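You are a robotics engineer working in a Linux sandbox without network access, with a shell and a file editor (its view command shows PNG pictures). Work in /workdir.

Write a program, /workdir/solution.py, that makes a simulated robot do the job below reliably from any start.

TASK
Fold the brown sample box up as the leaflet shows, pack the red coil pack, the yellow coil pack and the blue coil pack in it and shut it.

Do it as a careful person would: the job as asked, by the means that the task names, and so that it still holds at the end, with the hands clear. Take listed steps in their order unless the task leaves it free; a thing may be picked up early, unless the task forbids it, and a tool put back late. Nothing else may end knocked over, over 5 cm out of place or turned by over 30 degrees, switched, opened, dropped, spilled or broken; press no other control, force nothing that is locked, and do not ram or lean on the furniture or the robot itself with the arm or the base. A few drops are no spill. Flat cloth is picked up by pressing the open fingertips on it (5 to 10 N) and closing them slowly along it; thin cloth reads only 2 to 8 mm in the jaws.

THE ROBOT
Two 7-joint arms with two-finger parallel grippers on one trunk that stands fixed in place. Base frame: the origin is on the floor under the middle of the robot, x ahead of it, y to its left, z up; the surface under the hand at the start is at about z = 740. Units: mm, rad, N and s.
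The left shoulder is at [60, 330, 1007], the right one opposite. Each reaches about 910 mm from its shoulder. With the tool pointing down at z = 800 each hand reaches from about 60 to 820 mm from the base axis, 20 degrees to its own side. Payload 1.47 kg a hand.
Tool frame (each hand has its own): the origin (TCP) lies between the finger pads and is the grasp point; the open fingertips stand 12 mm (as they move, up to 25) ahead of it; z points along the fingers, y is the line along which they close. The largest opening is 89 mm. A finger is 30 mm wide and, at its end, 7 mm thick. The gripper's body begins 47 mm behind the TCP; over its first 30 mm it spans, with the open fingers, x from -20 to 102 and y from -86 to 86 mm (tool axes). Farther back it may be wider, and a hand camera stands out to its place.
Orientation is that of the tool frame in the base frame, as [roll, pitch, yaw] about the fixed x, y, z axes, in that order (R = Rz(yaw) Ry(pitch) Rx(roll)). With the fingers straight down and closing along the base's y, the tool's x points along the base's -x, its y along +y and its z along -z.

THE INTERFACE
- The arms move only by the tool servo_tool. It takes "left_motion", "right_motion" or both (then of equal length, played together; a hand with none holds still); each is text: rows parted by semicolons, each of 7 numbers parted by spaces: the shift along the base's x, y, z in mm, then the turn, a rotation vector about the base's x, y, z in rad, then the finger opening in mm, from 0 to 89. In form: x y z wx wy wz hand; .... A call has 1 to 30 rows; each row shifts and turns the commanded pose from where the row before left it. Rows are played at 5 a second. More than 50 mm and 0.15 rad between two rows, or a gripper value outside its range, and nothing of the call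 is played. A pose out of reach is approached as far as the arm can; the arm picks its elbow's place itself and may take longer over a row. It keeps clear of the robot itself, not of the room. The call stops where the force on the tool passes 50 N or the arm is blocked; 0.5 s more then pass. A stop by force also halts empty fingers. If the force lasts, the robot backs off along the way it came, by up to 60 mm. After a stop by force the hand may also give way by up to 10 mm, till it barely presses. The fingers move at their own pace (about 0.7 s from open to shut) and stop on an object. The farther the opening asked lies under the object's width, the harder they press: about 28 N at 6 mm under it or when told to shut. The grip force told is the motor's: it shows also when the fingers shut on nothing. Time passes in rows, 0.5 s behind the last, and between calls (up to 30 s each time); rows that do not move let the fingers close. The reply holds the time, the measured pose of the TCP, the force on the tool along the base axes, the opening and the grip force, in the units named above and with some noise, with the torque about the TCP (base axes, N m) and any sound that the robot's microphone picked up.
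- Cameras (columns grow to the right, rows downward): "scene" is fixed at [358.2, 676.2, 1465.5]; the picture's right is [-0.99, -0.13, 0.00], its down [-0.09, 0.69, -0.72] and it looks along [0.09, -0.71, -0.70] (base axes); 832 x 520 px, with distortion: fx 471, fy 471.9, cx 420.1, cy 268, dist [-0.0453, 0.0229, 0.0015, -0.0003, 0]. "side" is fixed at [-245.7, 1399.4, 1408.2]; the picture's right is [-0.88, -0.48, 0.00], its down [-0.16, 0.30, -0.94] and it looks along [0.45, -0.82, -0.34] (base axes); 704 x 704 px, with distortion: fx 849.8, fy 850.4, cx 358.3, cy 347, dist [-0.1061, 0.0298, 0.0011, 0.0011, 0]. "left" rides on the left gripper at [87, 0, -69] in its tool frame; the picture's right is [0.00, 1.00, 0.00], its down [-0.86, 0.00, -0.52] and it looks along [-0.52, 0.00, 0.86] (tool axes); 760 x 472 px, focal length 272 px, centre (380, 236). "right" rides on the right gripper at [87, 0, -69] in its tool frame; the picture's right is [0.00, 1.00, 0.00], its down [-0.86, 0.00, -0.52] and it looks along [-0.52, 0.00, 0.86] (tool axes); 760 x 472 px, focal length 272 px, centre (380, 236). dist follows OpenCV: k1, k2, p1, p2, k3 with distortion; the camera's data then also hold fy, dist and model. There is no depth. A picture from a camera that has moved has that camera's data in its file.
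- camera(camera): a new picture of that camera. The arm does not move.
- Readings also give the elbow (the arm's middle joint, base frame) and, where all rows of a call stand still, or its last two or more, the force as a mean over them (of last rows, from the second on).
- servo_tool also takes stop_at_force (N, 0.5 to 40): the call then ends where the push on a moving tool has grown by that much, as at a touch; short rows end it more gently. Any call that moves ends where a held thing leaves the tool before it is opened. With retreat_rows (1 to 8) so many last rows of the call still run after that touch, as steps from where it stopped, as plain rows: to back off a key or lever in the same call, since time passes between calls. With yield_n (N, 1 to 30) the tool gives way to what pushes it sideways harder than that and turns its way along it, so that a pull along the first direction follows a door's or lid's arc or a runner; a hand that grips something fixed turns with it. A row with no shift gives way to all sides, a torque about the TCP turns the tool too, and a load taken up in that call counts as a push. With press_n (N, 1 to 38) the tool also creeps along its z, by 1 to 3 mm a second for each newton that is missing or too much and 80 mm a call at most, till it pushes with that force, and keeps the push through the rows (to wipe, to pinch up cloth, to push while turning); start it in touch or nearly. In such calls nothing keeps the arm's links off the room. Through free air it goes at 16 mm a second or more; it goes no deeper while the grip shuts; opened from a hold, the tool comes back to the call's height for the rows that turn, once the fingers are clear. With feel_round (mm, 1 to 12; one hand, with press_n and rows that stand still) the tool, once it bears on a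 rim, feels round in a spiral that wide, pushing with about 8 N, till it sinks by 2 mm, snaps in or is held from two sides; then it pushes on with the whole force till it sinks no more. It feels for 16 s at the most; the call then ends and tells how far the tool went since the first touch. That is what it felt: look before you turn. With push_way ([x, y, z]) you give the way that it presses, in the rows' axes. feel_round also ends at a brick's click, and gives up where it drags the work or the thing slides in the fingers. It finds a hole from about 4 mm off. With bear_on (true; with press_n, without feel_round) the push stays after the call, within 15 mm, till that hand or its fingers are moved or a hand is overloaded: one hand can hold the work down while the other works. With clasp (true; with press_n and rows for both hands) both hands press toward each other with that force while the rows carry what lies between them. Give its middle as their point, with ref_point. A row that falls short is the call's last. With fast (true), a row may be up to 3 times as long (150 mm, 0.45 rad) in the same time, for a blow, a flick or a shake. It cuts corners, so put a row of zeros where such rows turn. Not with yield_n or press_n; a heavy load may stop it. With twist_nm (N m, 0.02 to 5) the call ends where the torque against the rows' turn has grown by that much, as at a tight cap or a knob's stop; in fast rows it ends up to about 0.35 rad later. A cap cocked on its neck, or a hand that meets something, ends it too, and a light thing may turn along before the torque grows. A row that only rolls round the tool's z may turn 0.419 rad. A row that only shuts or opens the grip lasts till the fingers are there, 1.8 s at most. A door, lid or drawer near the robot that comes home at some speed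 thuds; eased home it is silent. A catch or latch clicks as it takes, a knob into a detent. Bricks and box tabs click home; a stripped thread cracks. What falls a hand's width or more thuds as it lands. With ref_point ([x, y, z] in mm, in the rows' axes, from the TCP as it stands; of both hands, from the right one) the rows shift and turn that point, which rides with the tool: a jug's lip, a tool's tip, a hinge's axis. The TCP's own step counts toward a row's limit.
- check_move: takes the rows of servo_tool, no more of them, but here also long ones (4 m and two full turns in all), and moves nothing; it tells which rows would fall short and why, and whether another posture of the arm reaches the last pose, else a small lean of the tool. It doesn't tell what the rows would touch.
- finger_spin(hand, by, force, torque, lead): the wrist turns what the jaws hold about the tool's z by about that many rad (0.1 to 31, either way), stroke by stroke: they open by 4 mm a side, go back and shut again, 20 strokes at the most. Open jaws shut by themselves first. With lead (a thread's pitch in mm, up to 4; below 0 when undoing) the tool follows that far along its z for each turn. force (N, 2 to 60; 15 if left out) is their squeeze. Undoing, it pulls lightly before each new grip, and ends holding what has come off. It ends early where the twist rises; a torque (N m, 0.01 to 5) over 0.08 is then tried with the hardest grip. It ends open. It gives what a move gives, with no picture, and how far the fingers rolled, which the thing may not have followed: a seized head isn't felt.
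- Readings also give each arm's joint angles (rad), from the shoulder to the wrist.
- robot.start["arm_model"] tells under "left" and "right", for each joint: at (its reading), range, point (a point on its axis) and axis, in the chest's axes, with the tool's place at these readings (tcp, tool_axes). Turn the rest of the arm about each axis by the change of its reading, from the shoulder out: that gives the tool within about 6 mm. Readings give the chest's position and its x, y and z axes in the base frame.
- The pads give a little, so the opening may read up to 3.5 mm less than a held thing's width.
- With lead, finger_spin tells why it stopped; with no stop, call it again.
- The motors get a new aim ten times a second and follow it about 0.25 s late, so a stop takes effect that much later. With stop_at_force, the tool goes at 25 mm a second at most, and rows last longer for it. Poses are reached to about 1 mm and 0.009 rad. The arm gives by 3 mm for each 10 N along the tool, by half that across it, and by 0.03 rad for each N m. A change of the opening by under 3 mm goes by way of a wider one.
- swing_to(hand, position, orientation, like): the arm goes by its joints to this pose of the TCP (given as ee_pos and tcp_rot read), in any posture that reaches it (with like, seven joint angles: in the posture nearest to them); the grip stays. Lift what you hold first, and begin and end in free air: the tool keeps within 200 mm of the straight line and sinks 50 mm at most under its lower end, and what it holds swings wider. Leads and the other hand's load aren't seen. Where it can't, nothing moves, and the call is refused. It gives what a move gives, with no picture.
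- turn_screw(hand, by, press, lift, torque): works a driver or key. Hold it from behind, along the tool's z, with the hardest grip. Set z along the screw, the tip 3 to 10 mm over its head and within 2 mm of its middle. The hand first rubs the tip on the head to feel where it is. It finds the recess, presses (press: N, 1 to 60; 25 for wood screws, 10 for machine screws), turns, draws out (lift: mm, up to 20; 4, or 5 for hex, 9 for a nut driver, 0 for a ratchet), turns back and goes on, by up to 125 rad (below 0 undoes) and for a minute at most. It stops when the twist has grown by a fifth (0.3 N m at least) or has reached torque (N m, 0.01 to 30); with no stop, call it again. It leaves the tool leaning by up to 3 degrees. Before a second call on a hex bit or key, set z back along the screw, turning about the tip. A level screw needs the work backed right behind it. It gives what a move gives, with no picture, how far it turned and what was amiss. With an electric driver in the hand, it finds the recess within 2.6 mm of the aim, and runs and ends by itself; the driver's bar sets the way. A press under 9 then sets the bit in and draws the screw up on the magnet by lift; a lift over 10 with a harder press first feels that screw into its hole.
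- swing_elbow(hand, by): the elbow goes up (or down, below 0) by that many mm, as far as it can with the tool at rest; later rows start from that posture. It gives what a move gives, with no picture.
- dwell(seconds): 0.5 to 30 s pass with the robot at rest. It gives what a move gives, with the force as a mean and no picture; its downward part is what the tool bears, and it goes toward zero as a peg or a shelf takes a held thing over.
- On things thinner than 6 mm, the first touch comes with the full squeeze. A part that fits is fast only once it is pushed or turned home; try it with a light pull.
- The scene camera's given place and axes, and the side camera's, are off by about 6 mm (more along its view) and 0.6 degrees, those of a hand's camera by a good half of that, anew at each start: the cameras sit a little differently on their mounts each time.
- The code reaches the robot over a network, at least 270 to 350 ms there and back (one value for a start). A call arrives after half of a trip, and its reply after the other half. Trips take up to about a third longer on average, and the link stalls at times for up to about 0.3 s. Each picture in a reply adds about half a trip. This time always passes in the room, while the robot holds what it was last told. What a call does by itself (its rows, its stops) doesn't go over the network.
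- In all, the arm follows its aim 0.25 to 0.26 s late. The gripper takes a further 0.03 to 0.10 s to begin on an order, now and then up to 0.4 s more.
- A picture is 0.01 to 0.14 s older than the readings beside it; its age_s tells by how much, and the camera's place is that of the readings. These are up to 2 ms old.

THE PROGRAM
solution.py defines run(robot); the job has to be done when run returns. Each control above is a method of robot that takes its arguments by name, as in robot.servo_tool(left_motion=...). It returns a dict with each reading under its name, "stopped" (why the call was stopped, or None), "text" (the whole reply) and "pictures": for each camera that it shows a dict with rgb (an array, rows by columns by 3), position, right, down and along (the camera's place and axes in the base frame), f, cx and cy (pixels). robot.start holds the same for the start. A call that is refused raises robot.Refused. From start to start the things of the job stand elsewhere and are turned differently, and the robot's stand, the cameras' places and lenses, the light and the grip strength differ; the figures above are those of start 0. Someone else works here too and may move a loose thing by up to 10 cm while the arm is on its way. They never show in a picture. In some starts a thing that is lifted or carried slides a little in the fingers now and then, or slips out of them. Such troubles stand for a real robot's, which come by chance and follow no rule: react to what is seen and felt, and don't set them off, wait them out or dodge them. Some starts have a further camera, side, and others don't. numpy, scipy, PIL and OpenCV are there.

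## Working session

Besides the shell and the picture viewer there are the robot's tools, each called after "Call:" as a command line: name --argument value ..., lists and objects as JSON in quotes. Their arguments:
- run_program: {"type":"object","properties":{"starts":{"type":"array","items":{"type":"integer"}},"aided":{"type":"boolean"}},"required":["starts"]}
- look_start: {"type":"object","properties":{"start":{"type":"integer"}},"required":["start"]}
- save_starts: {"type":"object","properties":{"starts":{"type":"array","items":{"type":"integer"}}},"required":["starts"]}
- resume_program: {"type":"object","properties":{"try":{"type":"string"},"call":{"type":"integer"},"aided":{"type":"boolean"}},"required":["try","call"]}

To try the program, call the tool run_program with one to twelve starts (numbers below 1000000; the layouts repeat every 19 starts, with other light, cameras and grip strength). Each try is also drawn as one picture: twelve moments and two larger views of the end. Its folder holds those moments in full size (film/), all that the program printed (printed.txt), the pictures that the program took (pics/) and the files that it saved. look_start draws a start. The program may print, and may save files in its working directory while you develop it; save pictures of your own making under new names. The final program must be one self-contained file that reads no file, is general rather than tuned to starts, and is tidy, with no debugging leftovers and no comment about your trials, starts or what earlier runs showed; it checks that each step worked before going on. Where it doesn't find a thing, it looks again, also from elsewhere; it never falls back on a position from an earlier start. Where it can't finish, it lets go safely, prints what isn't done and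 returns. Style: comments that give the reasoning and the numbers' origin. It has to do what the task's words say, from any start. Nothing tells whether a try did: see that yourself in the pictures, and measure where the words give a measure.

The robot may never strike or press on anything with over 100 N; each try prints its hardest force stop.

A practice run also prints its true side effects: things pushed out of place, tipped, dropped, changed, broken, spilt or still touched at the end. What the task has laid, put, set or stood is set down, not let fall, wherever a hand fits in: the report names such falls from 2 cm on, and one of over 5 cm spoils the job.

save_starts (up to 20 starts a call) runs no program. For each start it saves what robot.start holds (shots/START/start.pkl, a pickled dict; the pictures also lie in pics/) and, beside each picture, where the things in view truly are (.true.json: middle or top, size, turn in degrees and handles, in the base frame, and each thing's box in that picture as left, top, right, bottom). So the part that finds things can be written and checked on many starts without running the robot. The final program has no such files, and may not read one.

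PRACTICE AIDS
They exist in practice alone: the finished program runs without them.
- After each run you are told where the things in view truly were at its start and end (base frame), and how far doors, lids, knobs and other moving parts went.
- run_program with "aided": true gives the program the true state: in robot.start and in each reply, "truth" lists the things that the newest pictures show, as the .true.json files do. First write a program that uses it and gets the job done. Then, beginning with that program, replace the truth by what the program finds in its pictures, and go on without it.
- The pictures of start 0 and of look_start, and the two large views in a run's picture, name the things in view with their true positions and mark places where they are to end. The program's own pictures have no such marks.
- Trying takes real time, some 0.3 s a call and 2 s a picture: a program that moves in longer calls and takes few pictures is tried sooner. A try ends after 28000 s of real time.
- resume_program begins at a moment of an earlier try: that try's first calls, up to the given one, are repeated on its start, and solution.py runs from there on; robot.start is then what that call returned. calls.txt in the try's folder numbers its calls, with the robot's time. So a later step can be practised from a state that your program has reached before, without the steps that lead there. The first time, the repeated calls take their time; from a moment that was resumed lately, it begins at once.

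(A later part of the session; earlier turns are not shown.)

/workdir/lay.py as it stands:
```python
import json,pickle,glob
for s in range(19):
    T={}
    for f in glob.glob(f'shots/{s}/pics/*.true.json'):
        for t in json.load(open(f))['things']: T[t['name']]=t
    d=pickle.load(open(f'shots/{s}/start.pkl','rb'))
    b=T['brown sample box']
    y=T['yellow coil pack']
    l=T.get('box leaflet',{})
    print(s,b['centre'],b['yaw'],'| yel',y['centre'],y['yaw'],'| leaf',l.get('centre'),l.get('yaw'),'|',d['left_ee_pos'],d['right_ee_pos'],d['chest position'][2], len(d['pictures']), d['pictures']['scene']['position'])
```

Call:
run_program --starts '[0]' --aided true

```text
start 0: the program ran to its end; ended at 28 s after 22 calls; force stops 0; side effects: none; picture: runs/002_start0/film.png
truly, at the start (base frame, mm): brown sample box middle [401.0, 12.0, 741.0], turned -7.0 degrees; red coil pack middle [563.0, -335.0, 757.0], turned 69.0 degrees; brown sample box inside top [401.0, 13.0, 743.0], turned -7.0 degrees; yellow coil pack middle [503.0, -308.0, 757.0], turned 64.0 degrees; blue coil pack middle [442.0, -282.0, 757.0], turned 68.0 degrees; sample board middle [503.0, -308.0, 743.0], turned 67.0 degrees; brown sample box back wall middle [415.0, 126.0, 741.0], turned to -0.0 degrees (shut 90.0, open 0.0); brown sample box left side middle [291.0, 25.0, 741.0], turned to 0.0 degrees (shut 90.0, open 0.0); brown sample box right side middle [511.0, -2.0, 741.0], turned to 0.0 degrees (shut 90.0, open 0.0); brown sample box left back ear middle [305.0, 140.0, 741.0], turned to 0.0 degrees (shut 90.0, open 0.0); brown sample box front wall middle [386.0, -103.0, 741.0], turned to -0.0 degrees (shut 90.0, open 0.0); brown sample box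 right back ear middle [525.0, 112.0, 741.0], turned to 0.0 degrees (shut 90.0, open 0.0); brown sample box wall top middle [383.0, -131.0, 741.0], turned to -0.0 degrees (shut 90.0, open 0.0); brown sample box left front ear middle [277.0, -91.0, 741.0], turned to -0.0 degrees (shut 90.0, open 0.0); brown sample box right front ear middle [496.0, -119.0, 741.0], turned to -0.0 degrees (shut 90.0, open 0.0); brown sample box inner wall middle [380.0, -157.0, 741.0], turned to 0.0 degrees (shut 90.0, open 0.0)
truly, at the end (base frame, mm): brown sample box middle [401.0, 12.0, 741.0], turned -7.0 degrees; red coil pack middle [563.0, -335.0, 757.0], turned 69.0 degrees; brown sample box inside top [401.0, 13.0, 743.0], turned -7.0 degrees; yellow coil pack middle [503.0, -308.0, 757.0], turned 64.0 degrees; blue coil pack middle [442.0, -282.0, 757.0], turned 68.0 degrees; brown sample box back wall middle [415.0, 126.0, 741.0], turned to -0.0 degrees (shut 90.0, open 0.0); brown sample box left side middle [291.0, 25.0, 741.0], turned to 0.0 degrees (shut 90.0, open 0.0); brown sample box left back ear middle [305.0, 140.0, 741.0], turned to 0.0 degrees (shut 90.0, open 0.0); brown sample box right side middle [511.0, -2.0, 741.0], turned to 0.0 degrees (shut 90.0, open 0.0); brown sample box right back ear middle [525.0, 112.0, 741.0], turned to 0.0 degrees (shut 90.0, open 0.0); brown sample box front wall middle [386.0, -103.0, 741.0], turned to -0.0 degrees (shut 90.0, open 0.0); brown sample box lid middle [429.0, 236.0, 741.0], turned to 0.0 degrees (shut 90.0, open 0.0); brown sample box wall top middle [383.0, -131.0, 741.0], turned to -0.0 degrees (shut 90.0, open 0.0); brown sample box left front ear middle [277.0, -91.0, 741.0], turned to -0.0 degrees (shut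 90.0, open 0.0); brown sample box right front ear middle [496.0, -119.0, 741.0], turned to -0.0 degrees (shut 90.0, open 0.0); brown sample box left lid wing middle [329.0, 252.0, 741.0], turned to 0.0 degrees (shut 90.0, open 0.0)
truly, parts that move: brown sample box back wall turns from 90 (shut) to 0 (open) degrees: -0 at the start, -0 to -0 on the way, -0 at the end; brown sample box left side turns from 90 (shut) to 0 (open) degrees: 0 at the start, 0 to 0 on the way, 0 at the end; brown sample box right side turns from 90 (shut) to 0 (open) degrees: 0 at the start, 0 to 0 on the way, 0 at the end; brown sample box left back ear turns from 90 (shut) to 0 (open) degrees: 0 at the start, 0 to 0 on the way, 0 at the end; brown sample box front wall turns from 90 (shut) to 0 (open) degrees: -0 at the start, -0 to -0 on the way, -0 at the end; brown sample box right back ear turns from 90 (shut) to 0 (open) degrees: 0 at the start, 0 to 0 on the way, 0 at the end; brown sample box wall top turns from 90 (shut) to 0 (open) degrees: -0 at the start, -0 to -0 on the way, -0 at the end; brown sample box left front ear turns from 90 (shut) to 0 (open) degrees: -0 at the start, -0 to -0 on the way, -0 at the end
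ns', 'axis': [-0.99, 0.12, 0.0], 'pivot': [383.0, -134.0, 741.0], 'now': 0.0, 'shut_open': [90.0, 0.0]}
{'name': 'brown sample box right side', 'centre': [511.0, -2.0, 741.0], 'moves': 'turns', 'axis': [-0.12, -0.99, 0.0], 'pivot': [487.0, 1.0, 741.0], 'now': 0.0, 'shut_open': [90.0, 0.0]}
{'name': 'brown sample box left front ear', 'centre': [277.0, -91.0, 741.0], 'handles': [[283.0, -115.0, 741.0]], 'moves': 'turns', 'axis': [-0.99, 0.12, 0.0], 'pivot': [279.0, -62.0, 741.0], 'now': -0.0, 'shut_open': [90.0, 0.0]}
{'name': 'brown sample box left side', 'centre': [291.0, 25.0, 741.0], 'moves': 'turns', 'axis': [0.12, 0.99, 0.0], 'pivot': [315.0, 22.0, 741.0], 'now': 0.0, 'shut_open': [90.0, 0.0]}
{'name': 'brown sample box back wall', 'centre': [415.0, 126.0, 741.0], 'moves': 'turns', 'axis': [0.99, -0.12, 0.0], 'pivot': [412.0, 102.0, 741.0], 'now': -0.0, 'shut_open': [90.0, 0.0]}
{'name': 'brown sample box right back ear', 'centre': [525.0, 112.0, 741.0], 'handles': [[523.0, 133.0, 741.0]], 'moves': 'turns', 'axis': [0.99, -0.12, 0.0], 'pivot': [522.0, 85.0, 741.0], 'now': 0.0, 'shut_open': [90.0, 0.0]}
{'name': 'sample board', 'centre': [503.0, -308.0, 743.0], 'size': [135.0, 190.0, 6.0], 'yaw': 67.0, 'tilt': 0, 'foot_top_z': [740.0, 746.0]}
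{'name': 'brown sample box left back ear', 'centre': [305.0, 140.0, 741.0], 'handles': [[317.0, 159.0, 741.0]], 'moves': 'turns', 'axis': [0.99, -0.12, 0.0], 'pivot': [301.0, 113.0, 741.0], 'now': 0.0, 'shut_open': [90.0, 0.0]}
{'name': 'brown sample box lid', 'centre': [429.0, 236.0, 741.0], 'moves': 'turns', 'axis': [0.99, -0.12, 0.0], 'pivot': [418.0, 150.0, 741.0], 'now': 0.0, 'shut_open': [90.0, 0.0]}
{'name': 'brown sample box right lid wing', 'centre': [529.0, 227.0, 741.0], 'handles': [[544.0, 236.0, 741.0]], 'moves': 'turns', 'axis': [-0.12, -0.99, 0.0], 'pivot': [510.0, 226.0, 741.0], 'now': 0.0, 'shut_open': [90.0, 0.0]}
{'name': 'brown sample box left lid wing', 'centre': [329.0, 252.0, 741.0], 'handles': [[317.0, 264.0, 741.0]], 'moves': 'turns', 'axis': [0.12, 0.99, 0.0], 'pivot': [347.0, 246.0, 741.0], 'now': 0.0, 'shut_open': [90.0, 0.0]}
{'name': 'brown sample box lid flap', 'centre': [442.0, 341.0, 741.0], 'handles': [[443.0, 353.0, 741.0]], 'moves': 'turns', 'axis': [0.99, -0.12, 0.0], 'pivot': [439.0, 322.0, 741.0], 'now': 0.0, 'shut_open': [90.0, 0.0]}
{'name': 'box leaflet', 'centre': [731.0, 161.0, 873.0], 'size': [420.0, 193.0, 265.0], 'yaw': -98.0, 'tilt': 0, 'foot_top_z': [740.0, 1005.0]}
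```

```bash
cd /workdir; ls -R runs/002_start0; cat runs/002_start0/calls.txt | cut -c1-200; head -60 runs/002_start0/printed.txt
```

```text
runs/002_start0:
calls.txt
film
film.png
pics
printed.txt
solution.py

runs/002_start0/film:
00_0s.png
01_6s.png
02_6s.png
03_14s.png
04_14s.png
05_20s.png
06_20s.png
07_27s.png
08_27s.png
09_28s.png
10_28s.png
11_28s.png

runs/002_start0/pics:
000_left.json
000_left.png
000_right.json
000_right.png
000_scene.json
000_scene.png
000_side.json
000_side.png
002_left.json
002_left.png
005_left.json
005_left.png
007_left.json
007_left.png
009_left.json
009_left.png
012_left.json
012_left.png
014_left.json
014_left.png
017_left.json
017_left.png
019_left.json
019_left.png
021_left.json
021_left.png
024_left.json
024_left.png
025_side.json
025_side.png
026_scene.json
026_scene.png
1 2.6 s servo_tool
2 3.0 s camera
3 5.6 s servo_tool
4 5.9 s camera
5 8.1 s servo_tool
6 8.5 s camera
7 10.4 s servo_tool
8 10.7 s camera
9 14.0 s servo_tool
10 14.3 s camera
11 16.5 s servo_tool
12 16.9 s camera
13 19.6 s servo_tool
14 20.0 s camera
15 21.6 s servo_tool
16 22.0 s camera
17 23.9 s servo_tool
18 24.2 s camera
19 26.5 s servo_tool
20 26.9 s camera
21 27.4 s camera
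22 28.0 s camera
t: 2.6
left_ee_pos: [441.1, -78.7, 902.6]
left_tcp_rot: [3.141, -0.539, -3.14]
left_contact_force: [0.6, -0.3, 0.3]
left_torque: [-0.02, 0.01, 0.0]
left_opening: 89.0
left_grasp_force: 0.1
left_joint angles: [0.632, 0.73, 0.068, 1.194, 0.29, 1.646, -2.489]
left_elbow: [247.4, 189.4, 1188.1]
right_ee_pos: [427.8, -449.1, 1035.4]
right_tcp_rot: [3.142, 0.0, -3.14]
right_contact_force: [-0.1, -0.6, 0.2]
right_torque: [-0.01, 0.01, 0.0]
right_opening: 88.8
right_grasp_force: 0.0
right_joint angles: [-1.244, -0.464, 0.766, 2.15, 0.325, 1.347, 2.532]
right_elbow: [62.5, -225.8, 1283.2]
left joints allow a turn about the tool's z of: [0.698, -5.76]
chest position: [-0.1, 0.2, 1006.9]
chest axes: [[1.0, 0.0, 0.0], [0.0, 1.0, 0.0], [0.0, 0.0, 1.0]]
[]
t: 5.6
left_ee_pos: [439.3, 58.0, 897.8]
left_tcp_rot: [3.141, -0.539, -3.14]
left_contact_force: [0.6, 0.2, -0.3]
left_torque: [-0.04, 0.03, -0.03]
left_opening: 89.0
left_grasp_force: 0.1
left_joint angles: [0.508, 0.44, -0.016, 1.655, 0.251, 1.534, -2.721]
left_elbow: [209.5, 245.1, 1252.5]
right_ee_pos: [427.7, -449.2, 1035.4]
right_tcp_rot: [3.142, 0.0, -3.14]
right_contact_force: [1.5, 0.4, 0.4]
right_torque: [-0.02, 0.04, 0.01]
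right_opening: 88.8
right_grasp_force: 0.0
right_joint angles: [-1.244, -0.464, 0.766, 2.15, 0.325, 1.347, 2.532]
right_elbow: [62.5, -225.8, 1283.2]
left joints allow a turn about the tool's z of: [0.349, -6.283]
chest position: [-0.1, 0.2, 1006.9]
chest axes: [[1.0, 0.0, 0.0], [0.0, 1.0, 0.0], [0.0, 0.0, 1.0]]
[]
t: 8.1
left_ee_pos: [439.4, 200.1, 899.4]
left_tcp_rot: [-3.136, -0.546, 3.14]
left_contact_force: [0.7, 0.2, 0.5]
left_torque: [0.01, 0.03, -0.01]
left_opening: 89.0
left_grasp_force: 0.1
left_joint angles: [0.337, 0.278, -0.096, 1.883, 0.154, 1.517, -2.953]
left_elbow: [185.9, 288.3, 1274.1]
right_ee_pos: [427.9, -449.0, 1035.4]
right_tcp_rot: [3.142, 0.0, -3.14]
right_contact_force: [0.2, -0.3, 0.5]
right_torque: [0.0, 0.01, -0.04]
right_opening: 88.8
right_grasp_force: 0.2
right_joint angles: [-1.244, -0.463, 0.766, 2.15, 0.325, 1.347, 2.534]
right_elbow: [62.5, -225.8, 1283.2]
left joints allow a turn about the tool's z of: [0.175, -6.283]
```

View /workdir/runs/002_start0/film.png

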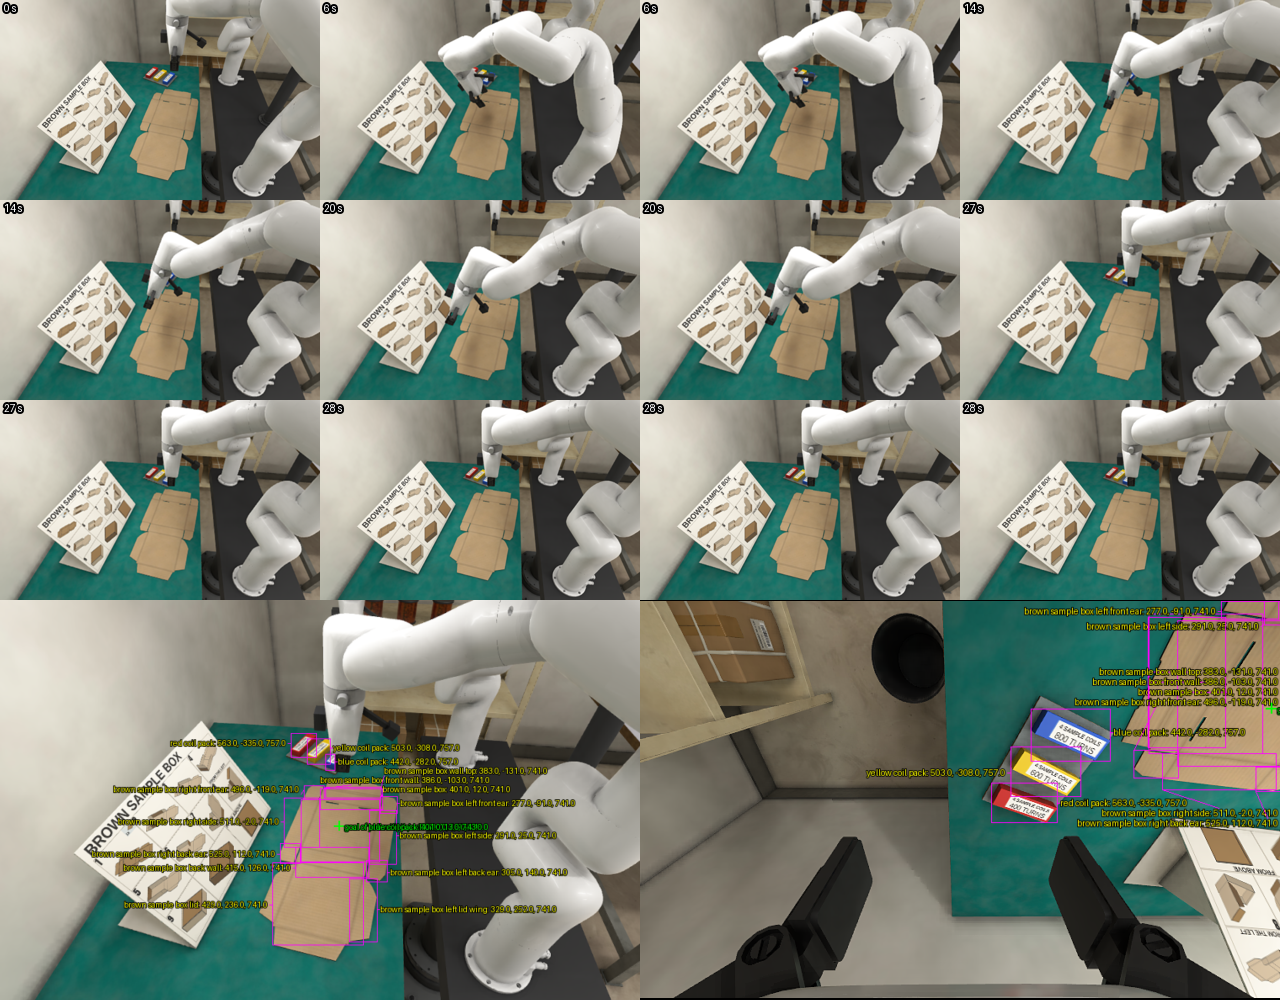

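```bash
cd /workdir; python3 -c "
from PIL import Image
P='runs/002_start0/pics/'
im=Image.new('RGB',(1520,944))
for i,n in enumerate(['014','017','019','021']):
    im.paste(Image.open(P+n+'_left.png').rotate(180),((i%2)*760,(i//2)*472))
im.save('pics/a.png')
im=Image.new('RGB',(1520,944))
for i,n in enumerate(['002','005','007','009']):
    im.paste(Image.open(P+n+'_left.png').rotate(180),((i%2)*760,(i//2)*472))
im.save('pics/b.png')
"
```

```text
(no output)
```

View /workdir/pics/a.png

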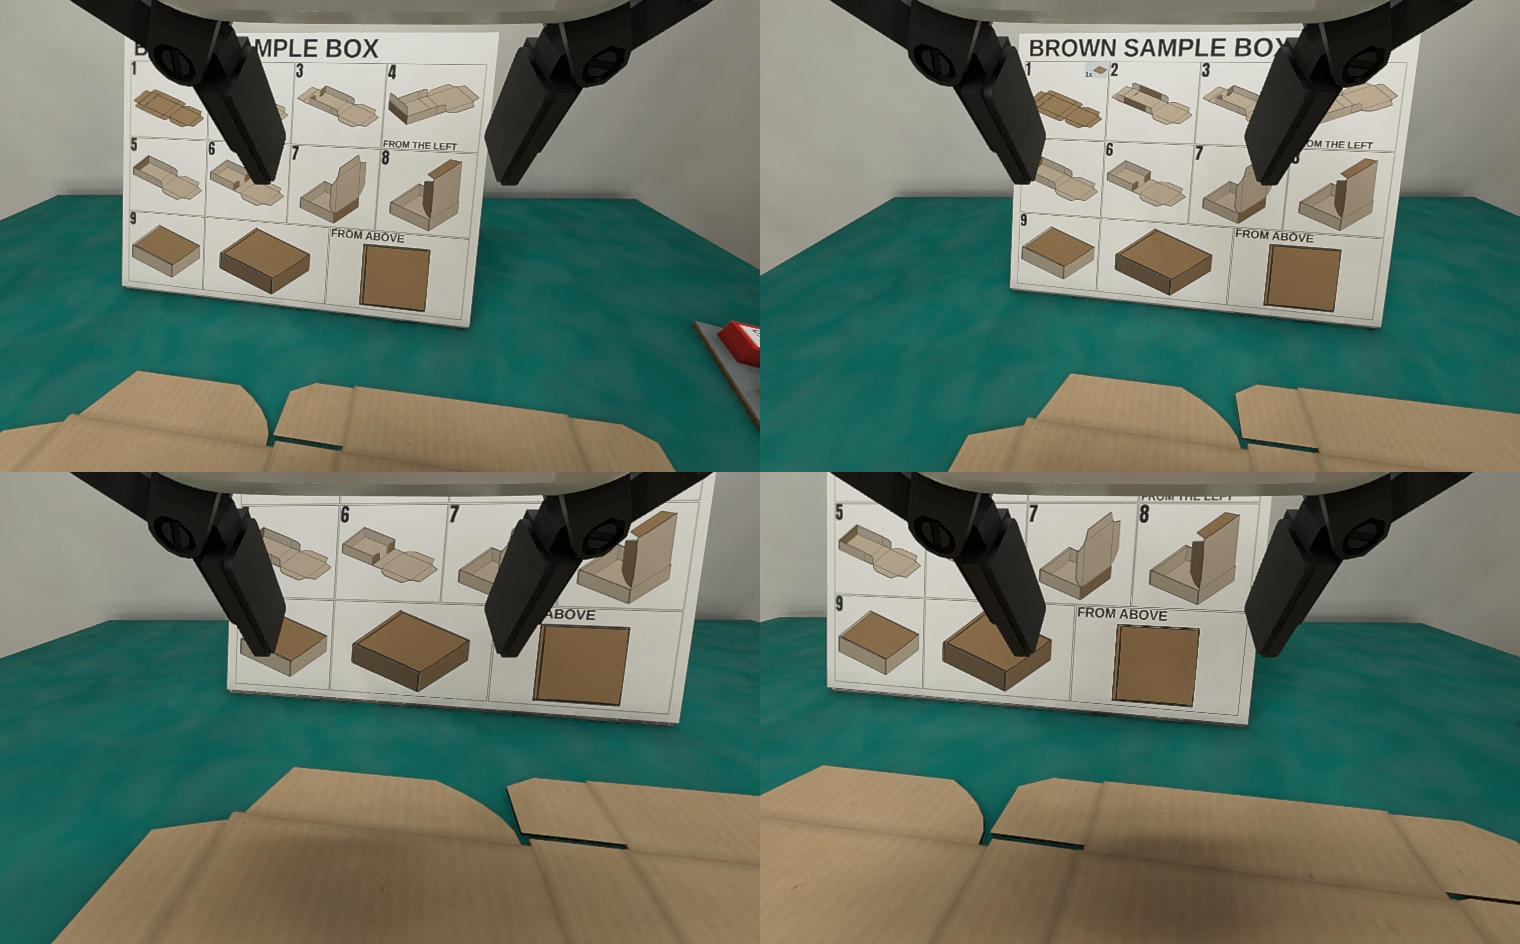

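View /workdir/pics/b.png

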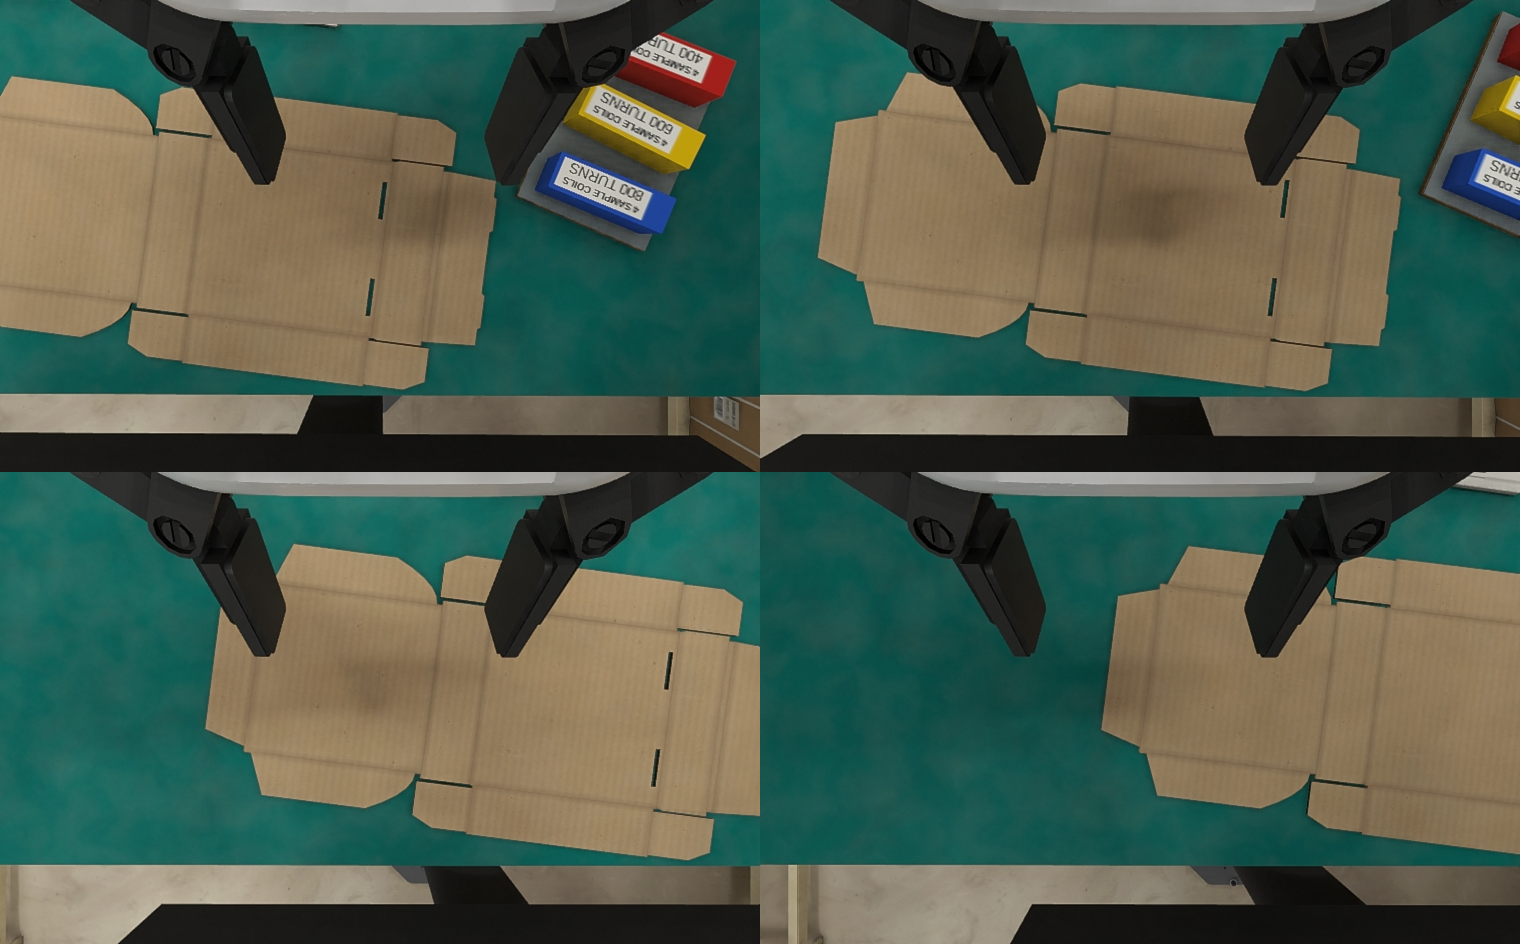

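```bash
cd /workdir; cat > rect.py <<'E'
import numpy as np, json, cv2
from PIL import Image
P='runs/002_start0/pics/'
def load(n):
    c=json.load(open(P+n+'.json')); c['rgb']=np.array(Image.open(P+n+'.png').convert('RGB')); return c
def proj(c,X):
    d=X-np.array(c['position']); z=d@np.array(c['along'])
    return c['cx']+c['f']*(d@np.array(c['right']))/z, c['cy']+c['f']*(d@np.array(c['down']))/z
yaw=np.radians(-7); ex=np.array([np.cos(yaw),np.sin(yaw),0]); ey=np.array([-np.sin(yaw),np.cos(yaw),0])
o=np.array([401,12,743.]); S=3
vs=np.arange(370,-220,-1/S); us=np.arange(150,-150,-1/S)
V,U=np.meshgrid(vs,us)
X=o+U[...,None]*ex+V[...,None]*ey
c=load('005_left'); x,y=proj(c,X)
im=cv2.remap(c['rgb'],x.astype('f4'),y.astype('f4'),cv2.INTER_CUBIC)
for v in range(-200,371,20):
    xx=int((370-v)*S); cv2.line(im,(xx,0),(xx,10),(255,255,255)); cv2.putText(im,str(v),(xx-12,22),0,0.4,(255,255,0))
    for u in range(-140,141,20):
        cv2.circle(im,(xx,int((150-u)*S)),1,(255,0,0),-1)
for u in range(-140,141,20):
    cv2.putText(im,str(u),(0,int((150-u)*S)+4),0,0.4,(255,255,0))
Image.fromarray(im).save('pics/rect.png')
a=Image.open(P+'017_left.png').rotate(180).crop((250,50,660,330)).resize((1640,1120),Image.LANCZOS); a.save('pics/a.png')
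a=Image.open(P+'014_left.png').rotate(180).crop((110,50,500,230)).resize((1560,720),Image.LANCZOS); a.save('pics/b.png')
E
python3 rect.py
```

```text
(no output)
```

View /workdir/pics/rect.png

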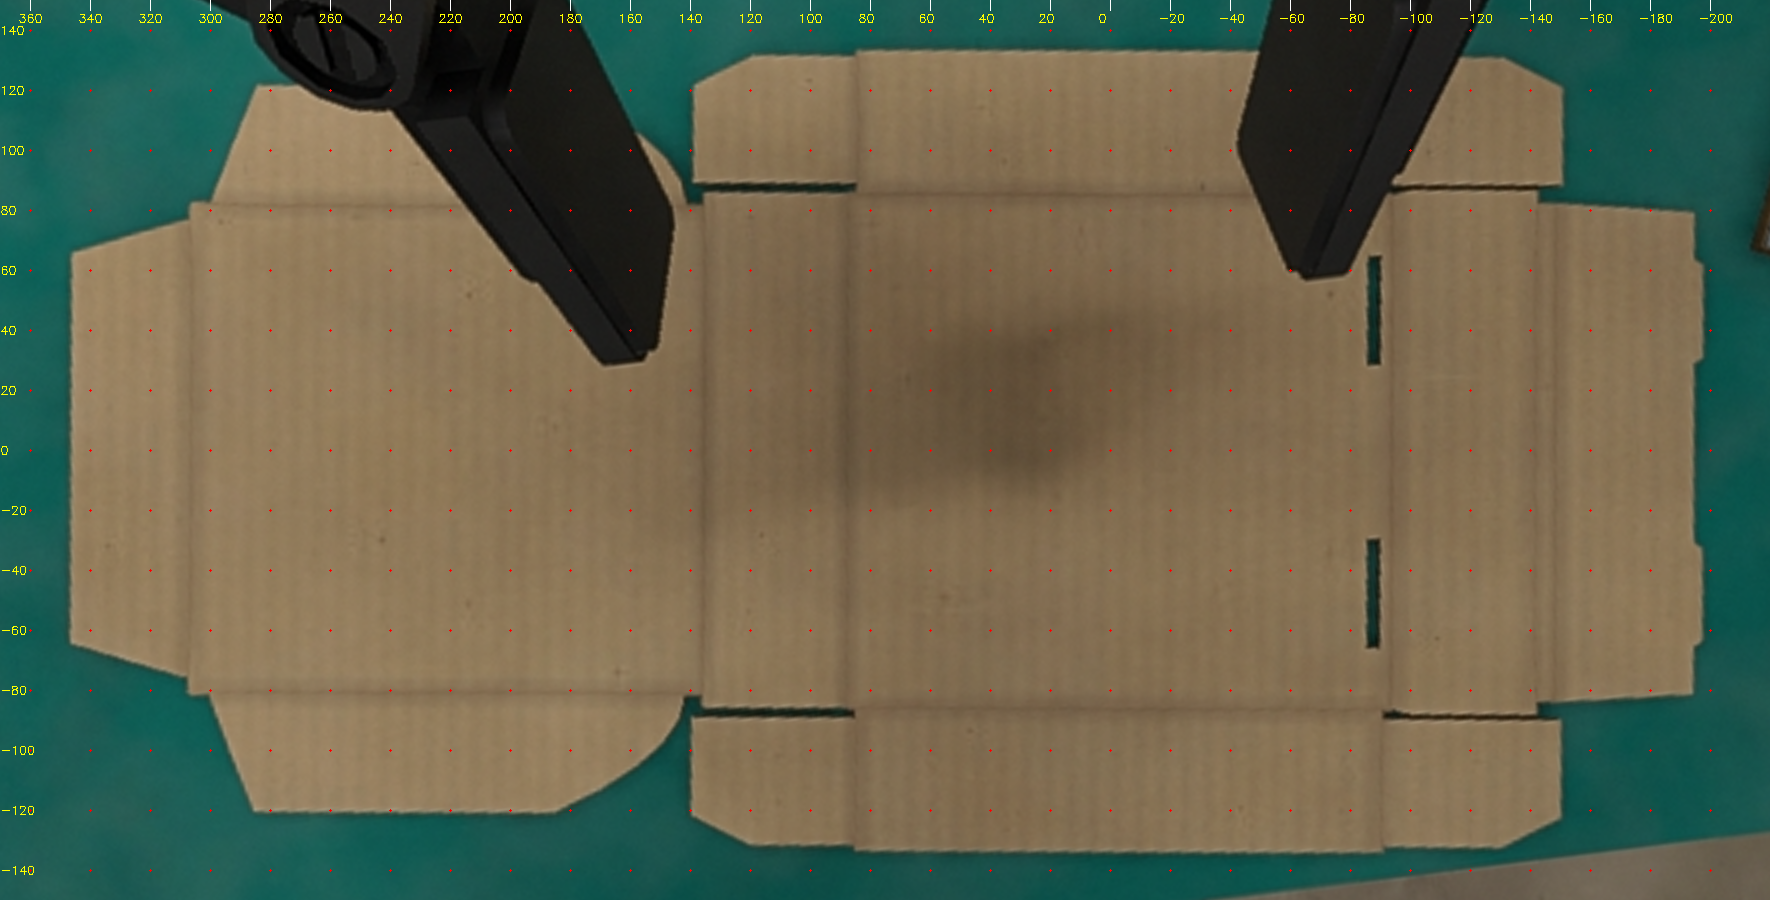

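View /workdir/pics/a.png

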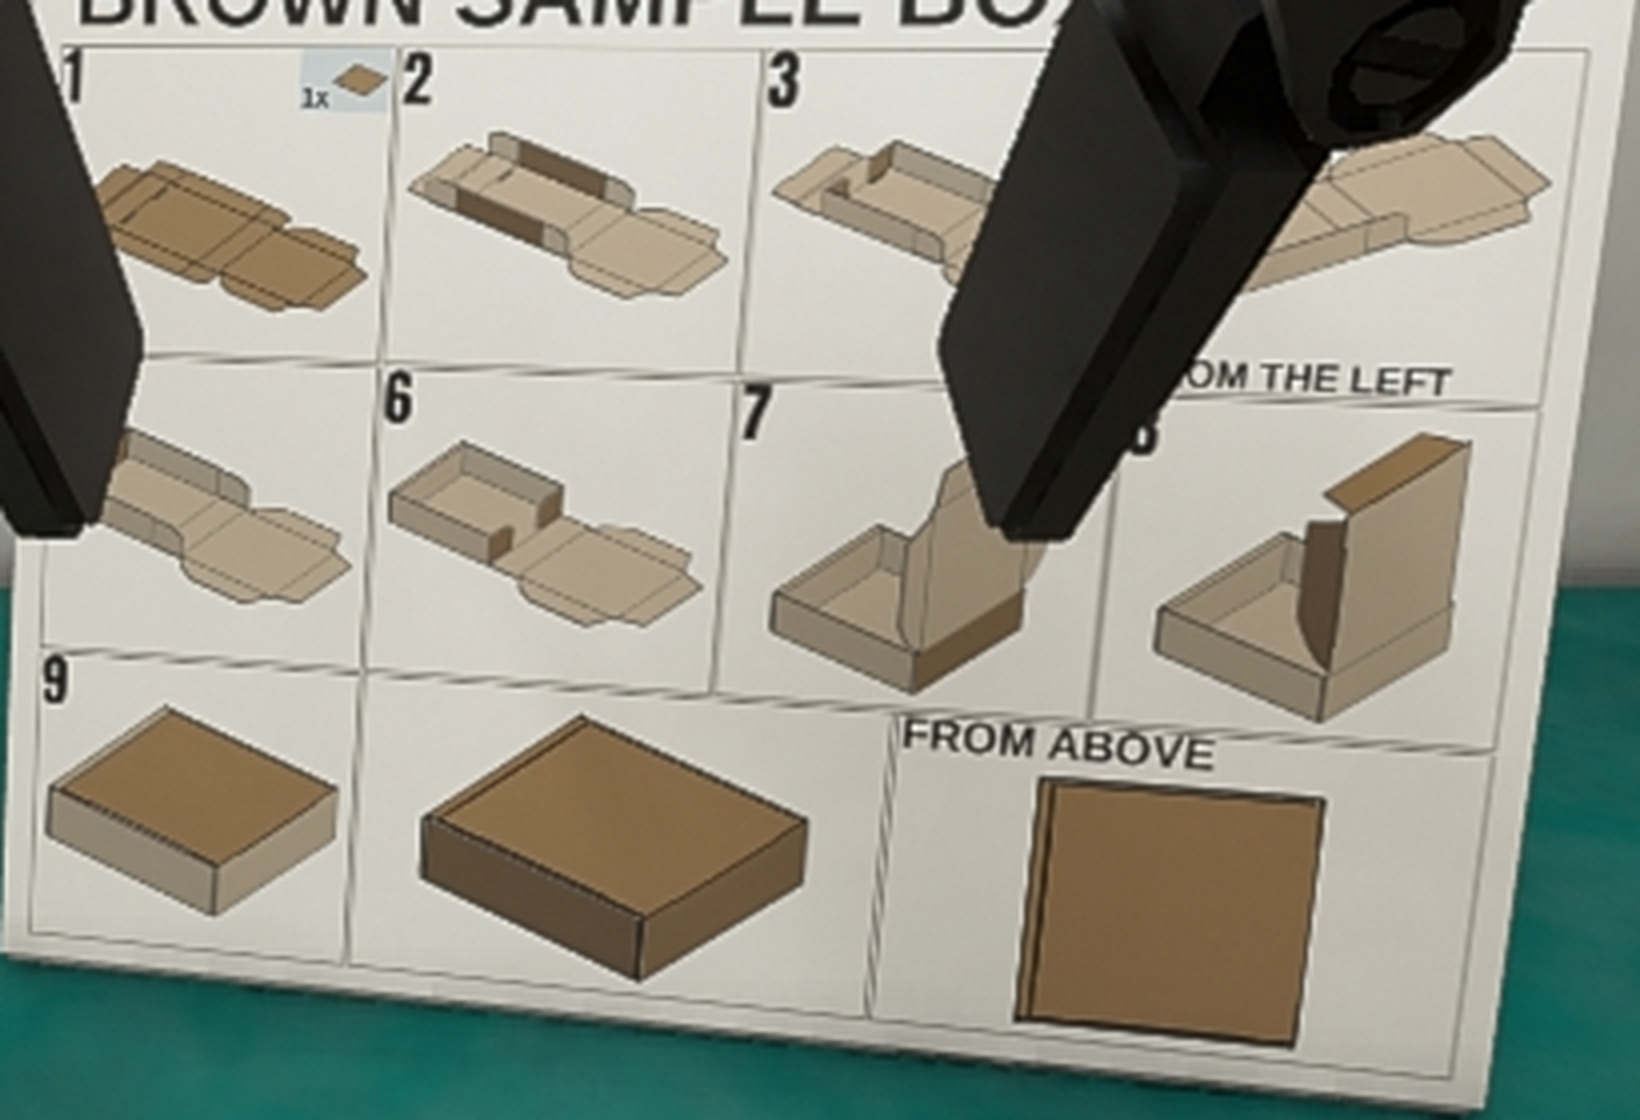

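View /workdir/pics/b.png

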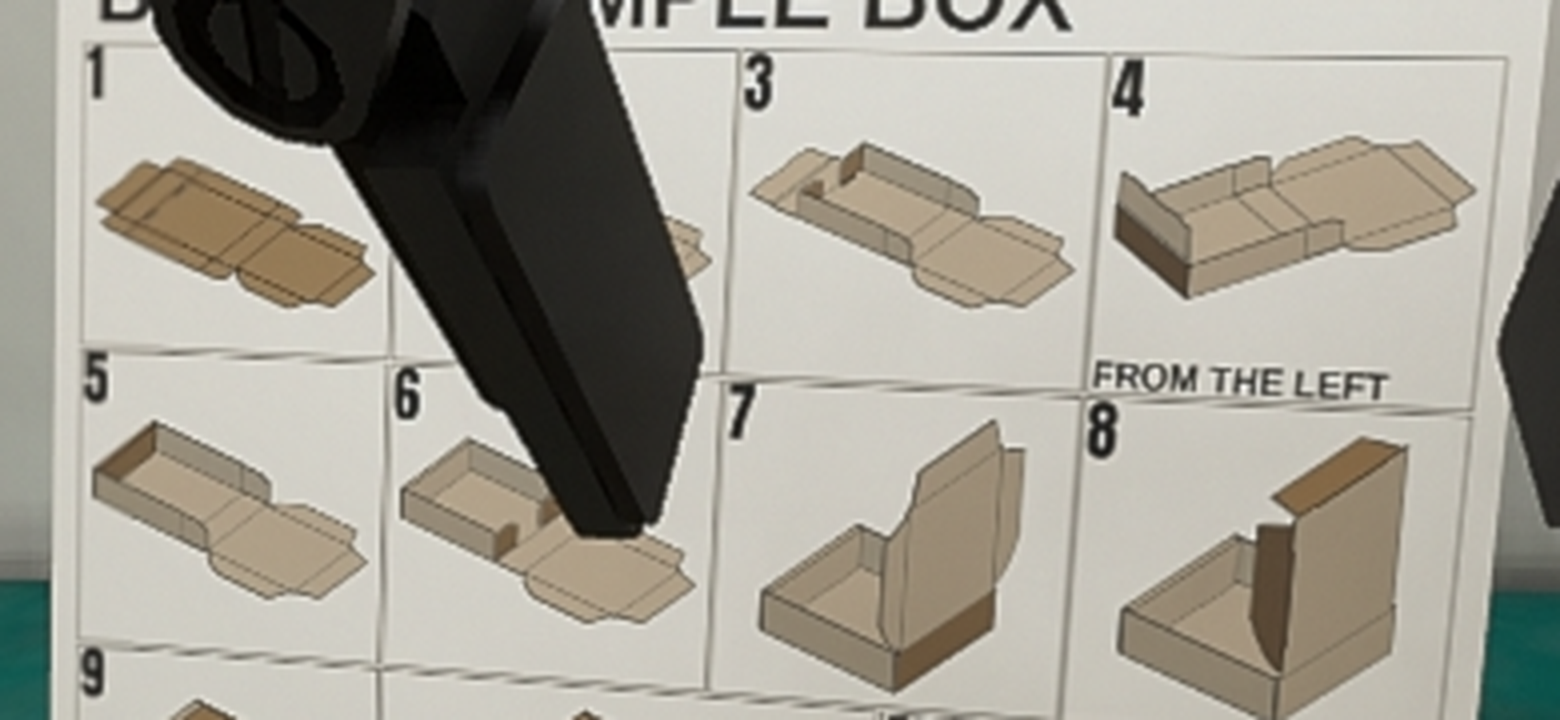

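```bash
mkdir -p /workdir/dev; cd /workdir
cat > dev/lib.py <<'E'
import numpy as np
from scipy.spatial.transform import Rotation as Ro

HANDS = ('left', 'right')
def rot(axis, deg):
    a = np.array(axis, float)
    return Ro.from_rotvec(a / np.linalg.norm(a) * np.radians(deg)).as_matrix()
X, Y, Z = np.eye(3)
def tip_ahead(op):
    s = (op / 2 - 9.0) / 55.0
    return 55.0 * np.sqrt(1 - s * s) - 30.0
def tool(yaw, lean=0.0, toward=0.0):
    """fingers down, camera side (tool x) toward azimuth yaw; wrist leaned by lean toward azimuth toward"""
    R = rot(Z, yaw) @ np.diag([1.0, -1.0, -1.0])
    return rot(rot(Z, toward) @ Y, lean) @ R

class Rig:
    def __init__(s, robot):
        s.robot = robot; s.last = robot.start; s.cmd = {}; s.op = {}
        s.o = np.zeros(3); s.B = np.eye(3); s.T = {}
        s.note(robot.start)
        for h in HANDS:
            s.sync(h); s.op[h] = float(np.clip(round(s.last[h + '_opening']), 0, 89))
    def note(s, r):
        if 'left_ee_pos' in r: s.last = r
        for t in r.get('truth', []) or []:
            s.T[t['name'].replace('brown sample box', 'box').replace('box ', '')] = t
        return r
    def meas(s, h):
        return np.array(s.last[h + '_ee_pos'], float), Ro.from_euler('xyz', s.last[h + '_tcp_rot']).as_matrix()
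    def sync(s, h): s.cmd[h] = s.meas(h)
    def force(s, h): return s.B.T @ np.array(s.last[h + '_contact_force'])
    def frame(s, x, y, yaw, z=740.0):
        s.o = np.array([x, y, z], float); s.B = rot(Z, yaw)
    def pose(s, p, R, op, at=(0, 0, 0)):
        """box-frame pose with tool point `at` at p -> base-frame TCP pose"""
        Rb = s.B @ R
        return (s.o + s.B @ np.array(p, float) - Rb @ np.array(at, float), Rb, op)
    def where(s, h, at=(0, 0, 0)):
        p, R = s.meas(h)
        return s.B.T @ (p + R @ np.array(at, float) - s.o)
    def shifted(s, h, d, op=None):
        p, R = s.cmd[h]
        return (p + s.B @ np.array(d, float), R, s.op[h] if op is None else op)
    def move(s, left=None, right=None, step=40.0, turn=0.14, settle=0, **kw):
        ways = {h: (w if isinstance(w, list) else [w]) for h, w in (('left', left), ('right', right)) if w is not None}
        n = max(len(w) for w in ways.values())
        rows = {h: [] for h in ways}; cur = {h: s.cmd[h] for h in ways}
        for i in range(n):
            seg = {}
            for h, w in ways.items():
                p, R, op = w[min(i, len(w) - 1)]
                seg[h] = (p - cur[h][0], Ro.from_matrix(R @ cur[h][1].T).as_rotvec(), op)
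                cur[h] = (p, R)
            k = max(int(np.ceil(max(np.linalg.norm(d) / step, np.linalg.norm(w) / turn, 1e-6))) for d, w, _ in seg.values())
            for h, (d, w, op) in seg.items():
                rows[h] += [np.r_[d / k, w / k, op]] * k
        for h in ways: rows[h] += [np.r_[np.zeros(6), rows[h][-1][6]]] * settle
        N = len(rows[next(iter(ways))])
        if 'push_way' in kw: kw['push_way'] = [float(v) for v in s.B @ np.array(kw['push_way'], float)]
        for a in range(0, N, 30):
            r = s.note(s.robot.servo_tool(**{h + '_motion': ';'.join(' '.join('%.5f' % v for v in row) for row in rows[h][a:a + 30]) for h in ways}, **kw))
            for h in ways: s.op[h] = rows[h][min(a + 29, N - 1)][6]
            if r['stopped']: break
        for h in ways: s.cmd[h] = cur[h]
        if r['stopped'] or 'press_n' in kw:
            for h in ways: s.sync(h)
        extra = [l for l in r['text'].split('\n') if not l.startswith(('left_', 'right_', 'chest', 't:', 'left joints', 'right joints'))]
        if extra: print('   !', ' | '.join(extra))
        return r
    def cam(s, *cs):
        for c in cs: r = s.note(s.robot.camera(camera=c))
        return r
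    def ang(s):
        return ' '.join('%s=%.0f' % (''.join(w[0] for w in k.split()) if ' ' in k else k, t['now']) for k, t in sorted(s.T.items()) if 'now' in t and abs(t['now']) > 0.6)
    def log(s, tag, h=None, at=(0, 0, 0)):
        b = s.T.get('box', {})
        out = '%-14s t%.0f ' % (tag, s.last['t'])
        for hh in ([h] if h else HANDS):
            out += '%s p%s F%s o%.0f ' % (hh[0], np.round(s.where(hh, at), 1), np.round(s.force(hh), 1), s.last[hh + '_opening'])
        print(out, '|', s.ang(), '|', b.get('centre'), b.get('yaw'), b.get('tilt'))
E
cat > mk.sh <<'E'
#!/bin/bash
cd /workdir; cat dev/lib.py "$@" > solution.py; python3 -m py_compile solution.py
E
chmod +x mk.sh
cat > dev/e1.py <<'E'
def run(robot):
    g = Rig(robot); g.frame(401, 12, -7)
    # holder: shut fingers, leaned to the lid
    RL = tool(90, 25, 90); tipL = (0, 0, tip_ahead(0))
    RR = tool(-90, 8, 0); side = 1 if (RR @ Y)[0] > 0 else -1
    tipR = (0, side * 44.5, tip_ahead(89))
    g.move(left=g.pose((-10, 65, 120), RL, 0, tipL), right=g.pose((145, -45, 150), RR, 89, tipR))
    g.move(left=g.pose((-10, 65, 15), RL, 0, tipL), right=g.pose((145, -45, 12), RR, 89, tipR), settle=2)
    g.log('above', 'left', tipL)
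    g.move(left=g.shifted('left', (0, 0, -15)), step=2, stop_at_force=4); g.log('touch', 'left', tipL)
    r = g.move(left=g.shifted('left', (0, 0, 0)), settle=4, press_n=20, push_way=(0, 0, -1), bear_on=True); g.log('bear', 'left', tipL)
    print(r['text'])
    g.log('above', 'right', tipR)
    r = g.move(right=g.shifted('right', (0, 0, -15)), step=1, stop_at_force=3); g.log('touch', 'right', tipR)
    print(r['text'])
    g.move(right=g.shifted('right', (0, 0, 0)), settle=3); g.log('still', 'right', tipR)
    for i in range(3):
        g.move(right=g.shifted('right', (0, 0, 0.3)), settle=3); g.log('up', 'right', tipR)
    g.cam('right', 'scene', 'left')
    g.move(right=g.shifted('right', (-16, 0, 0)), step=1, stop_at_force=4); g.log('edge', 'right', tipR)
    g.move(right=g.shifted('right', (0, 0, 0)), settle=3); g.log('still', 'right', tipR)
    g.cam('right')
    for i in range(8):
        g.move(right=g.shifted('right', (0, 0, 4)), step=1, press_n=5, push_way=(-1, 0, 0)); g.log('lift', 'right', tipR)
    g.cam('right', 'scene'); g.log('end')
E
./mk.sh dev/e1.py
```

```text
(no output)
```

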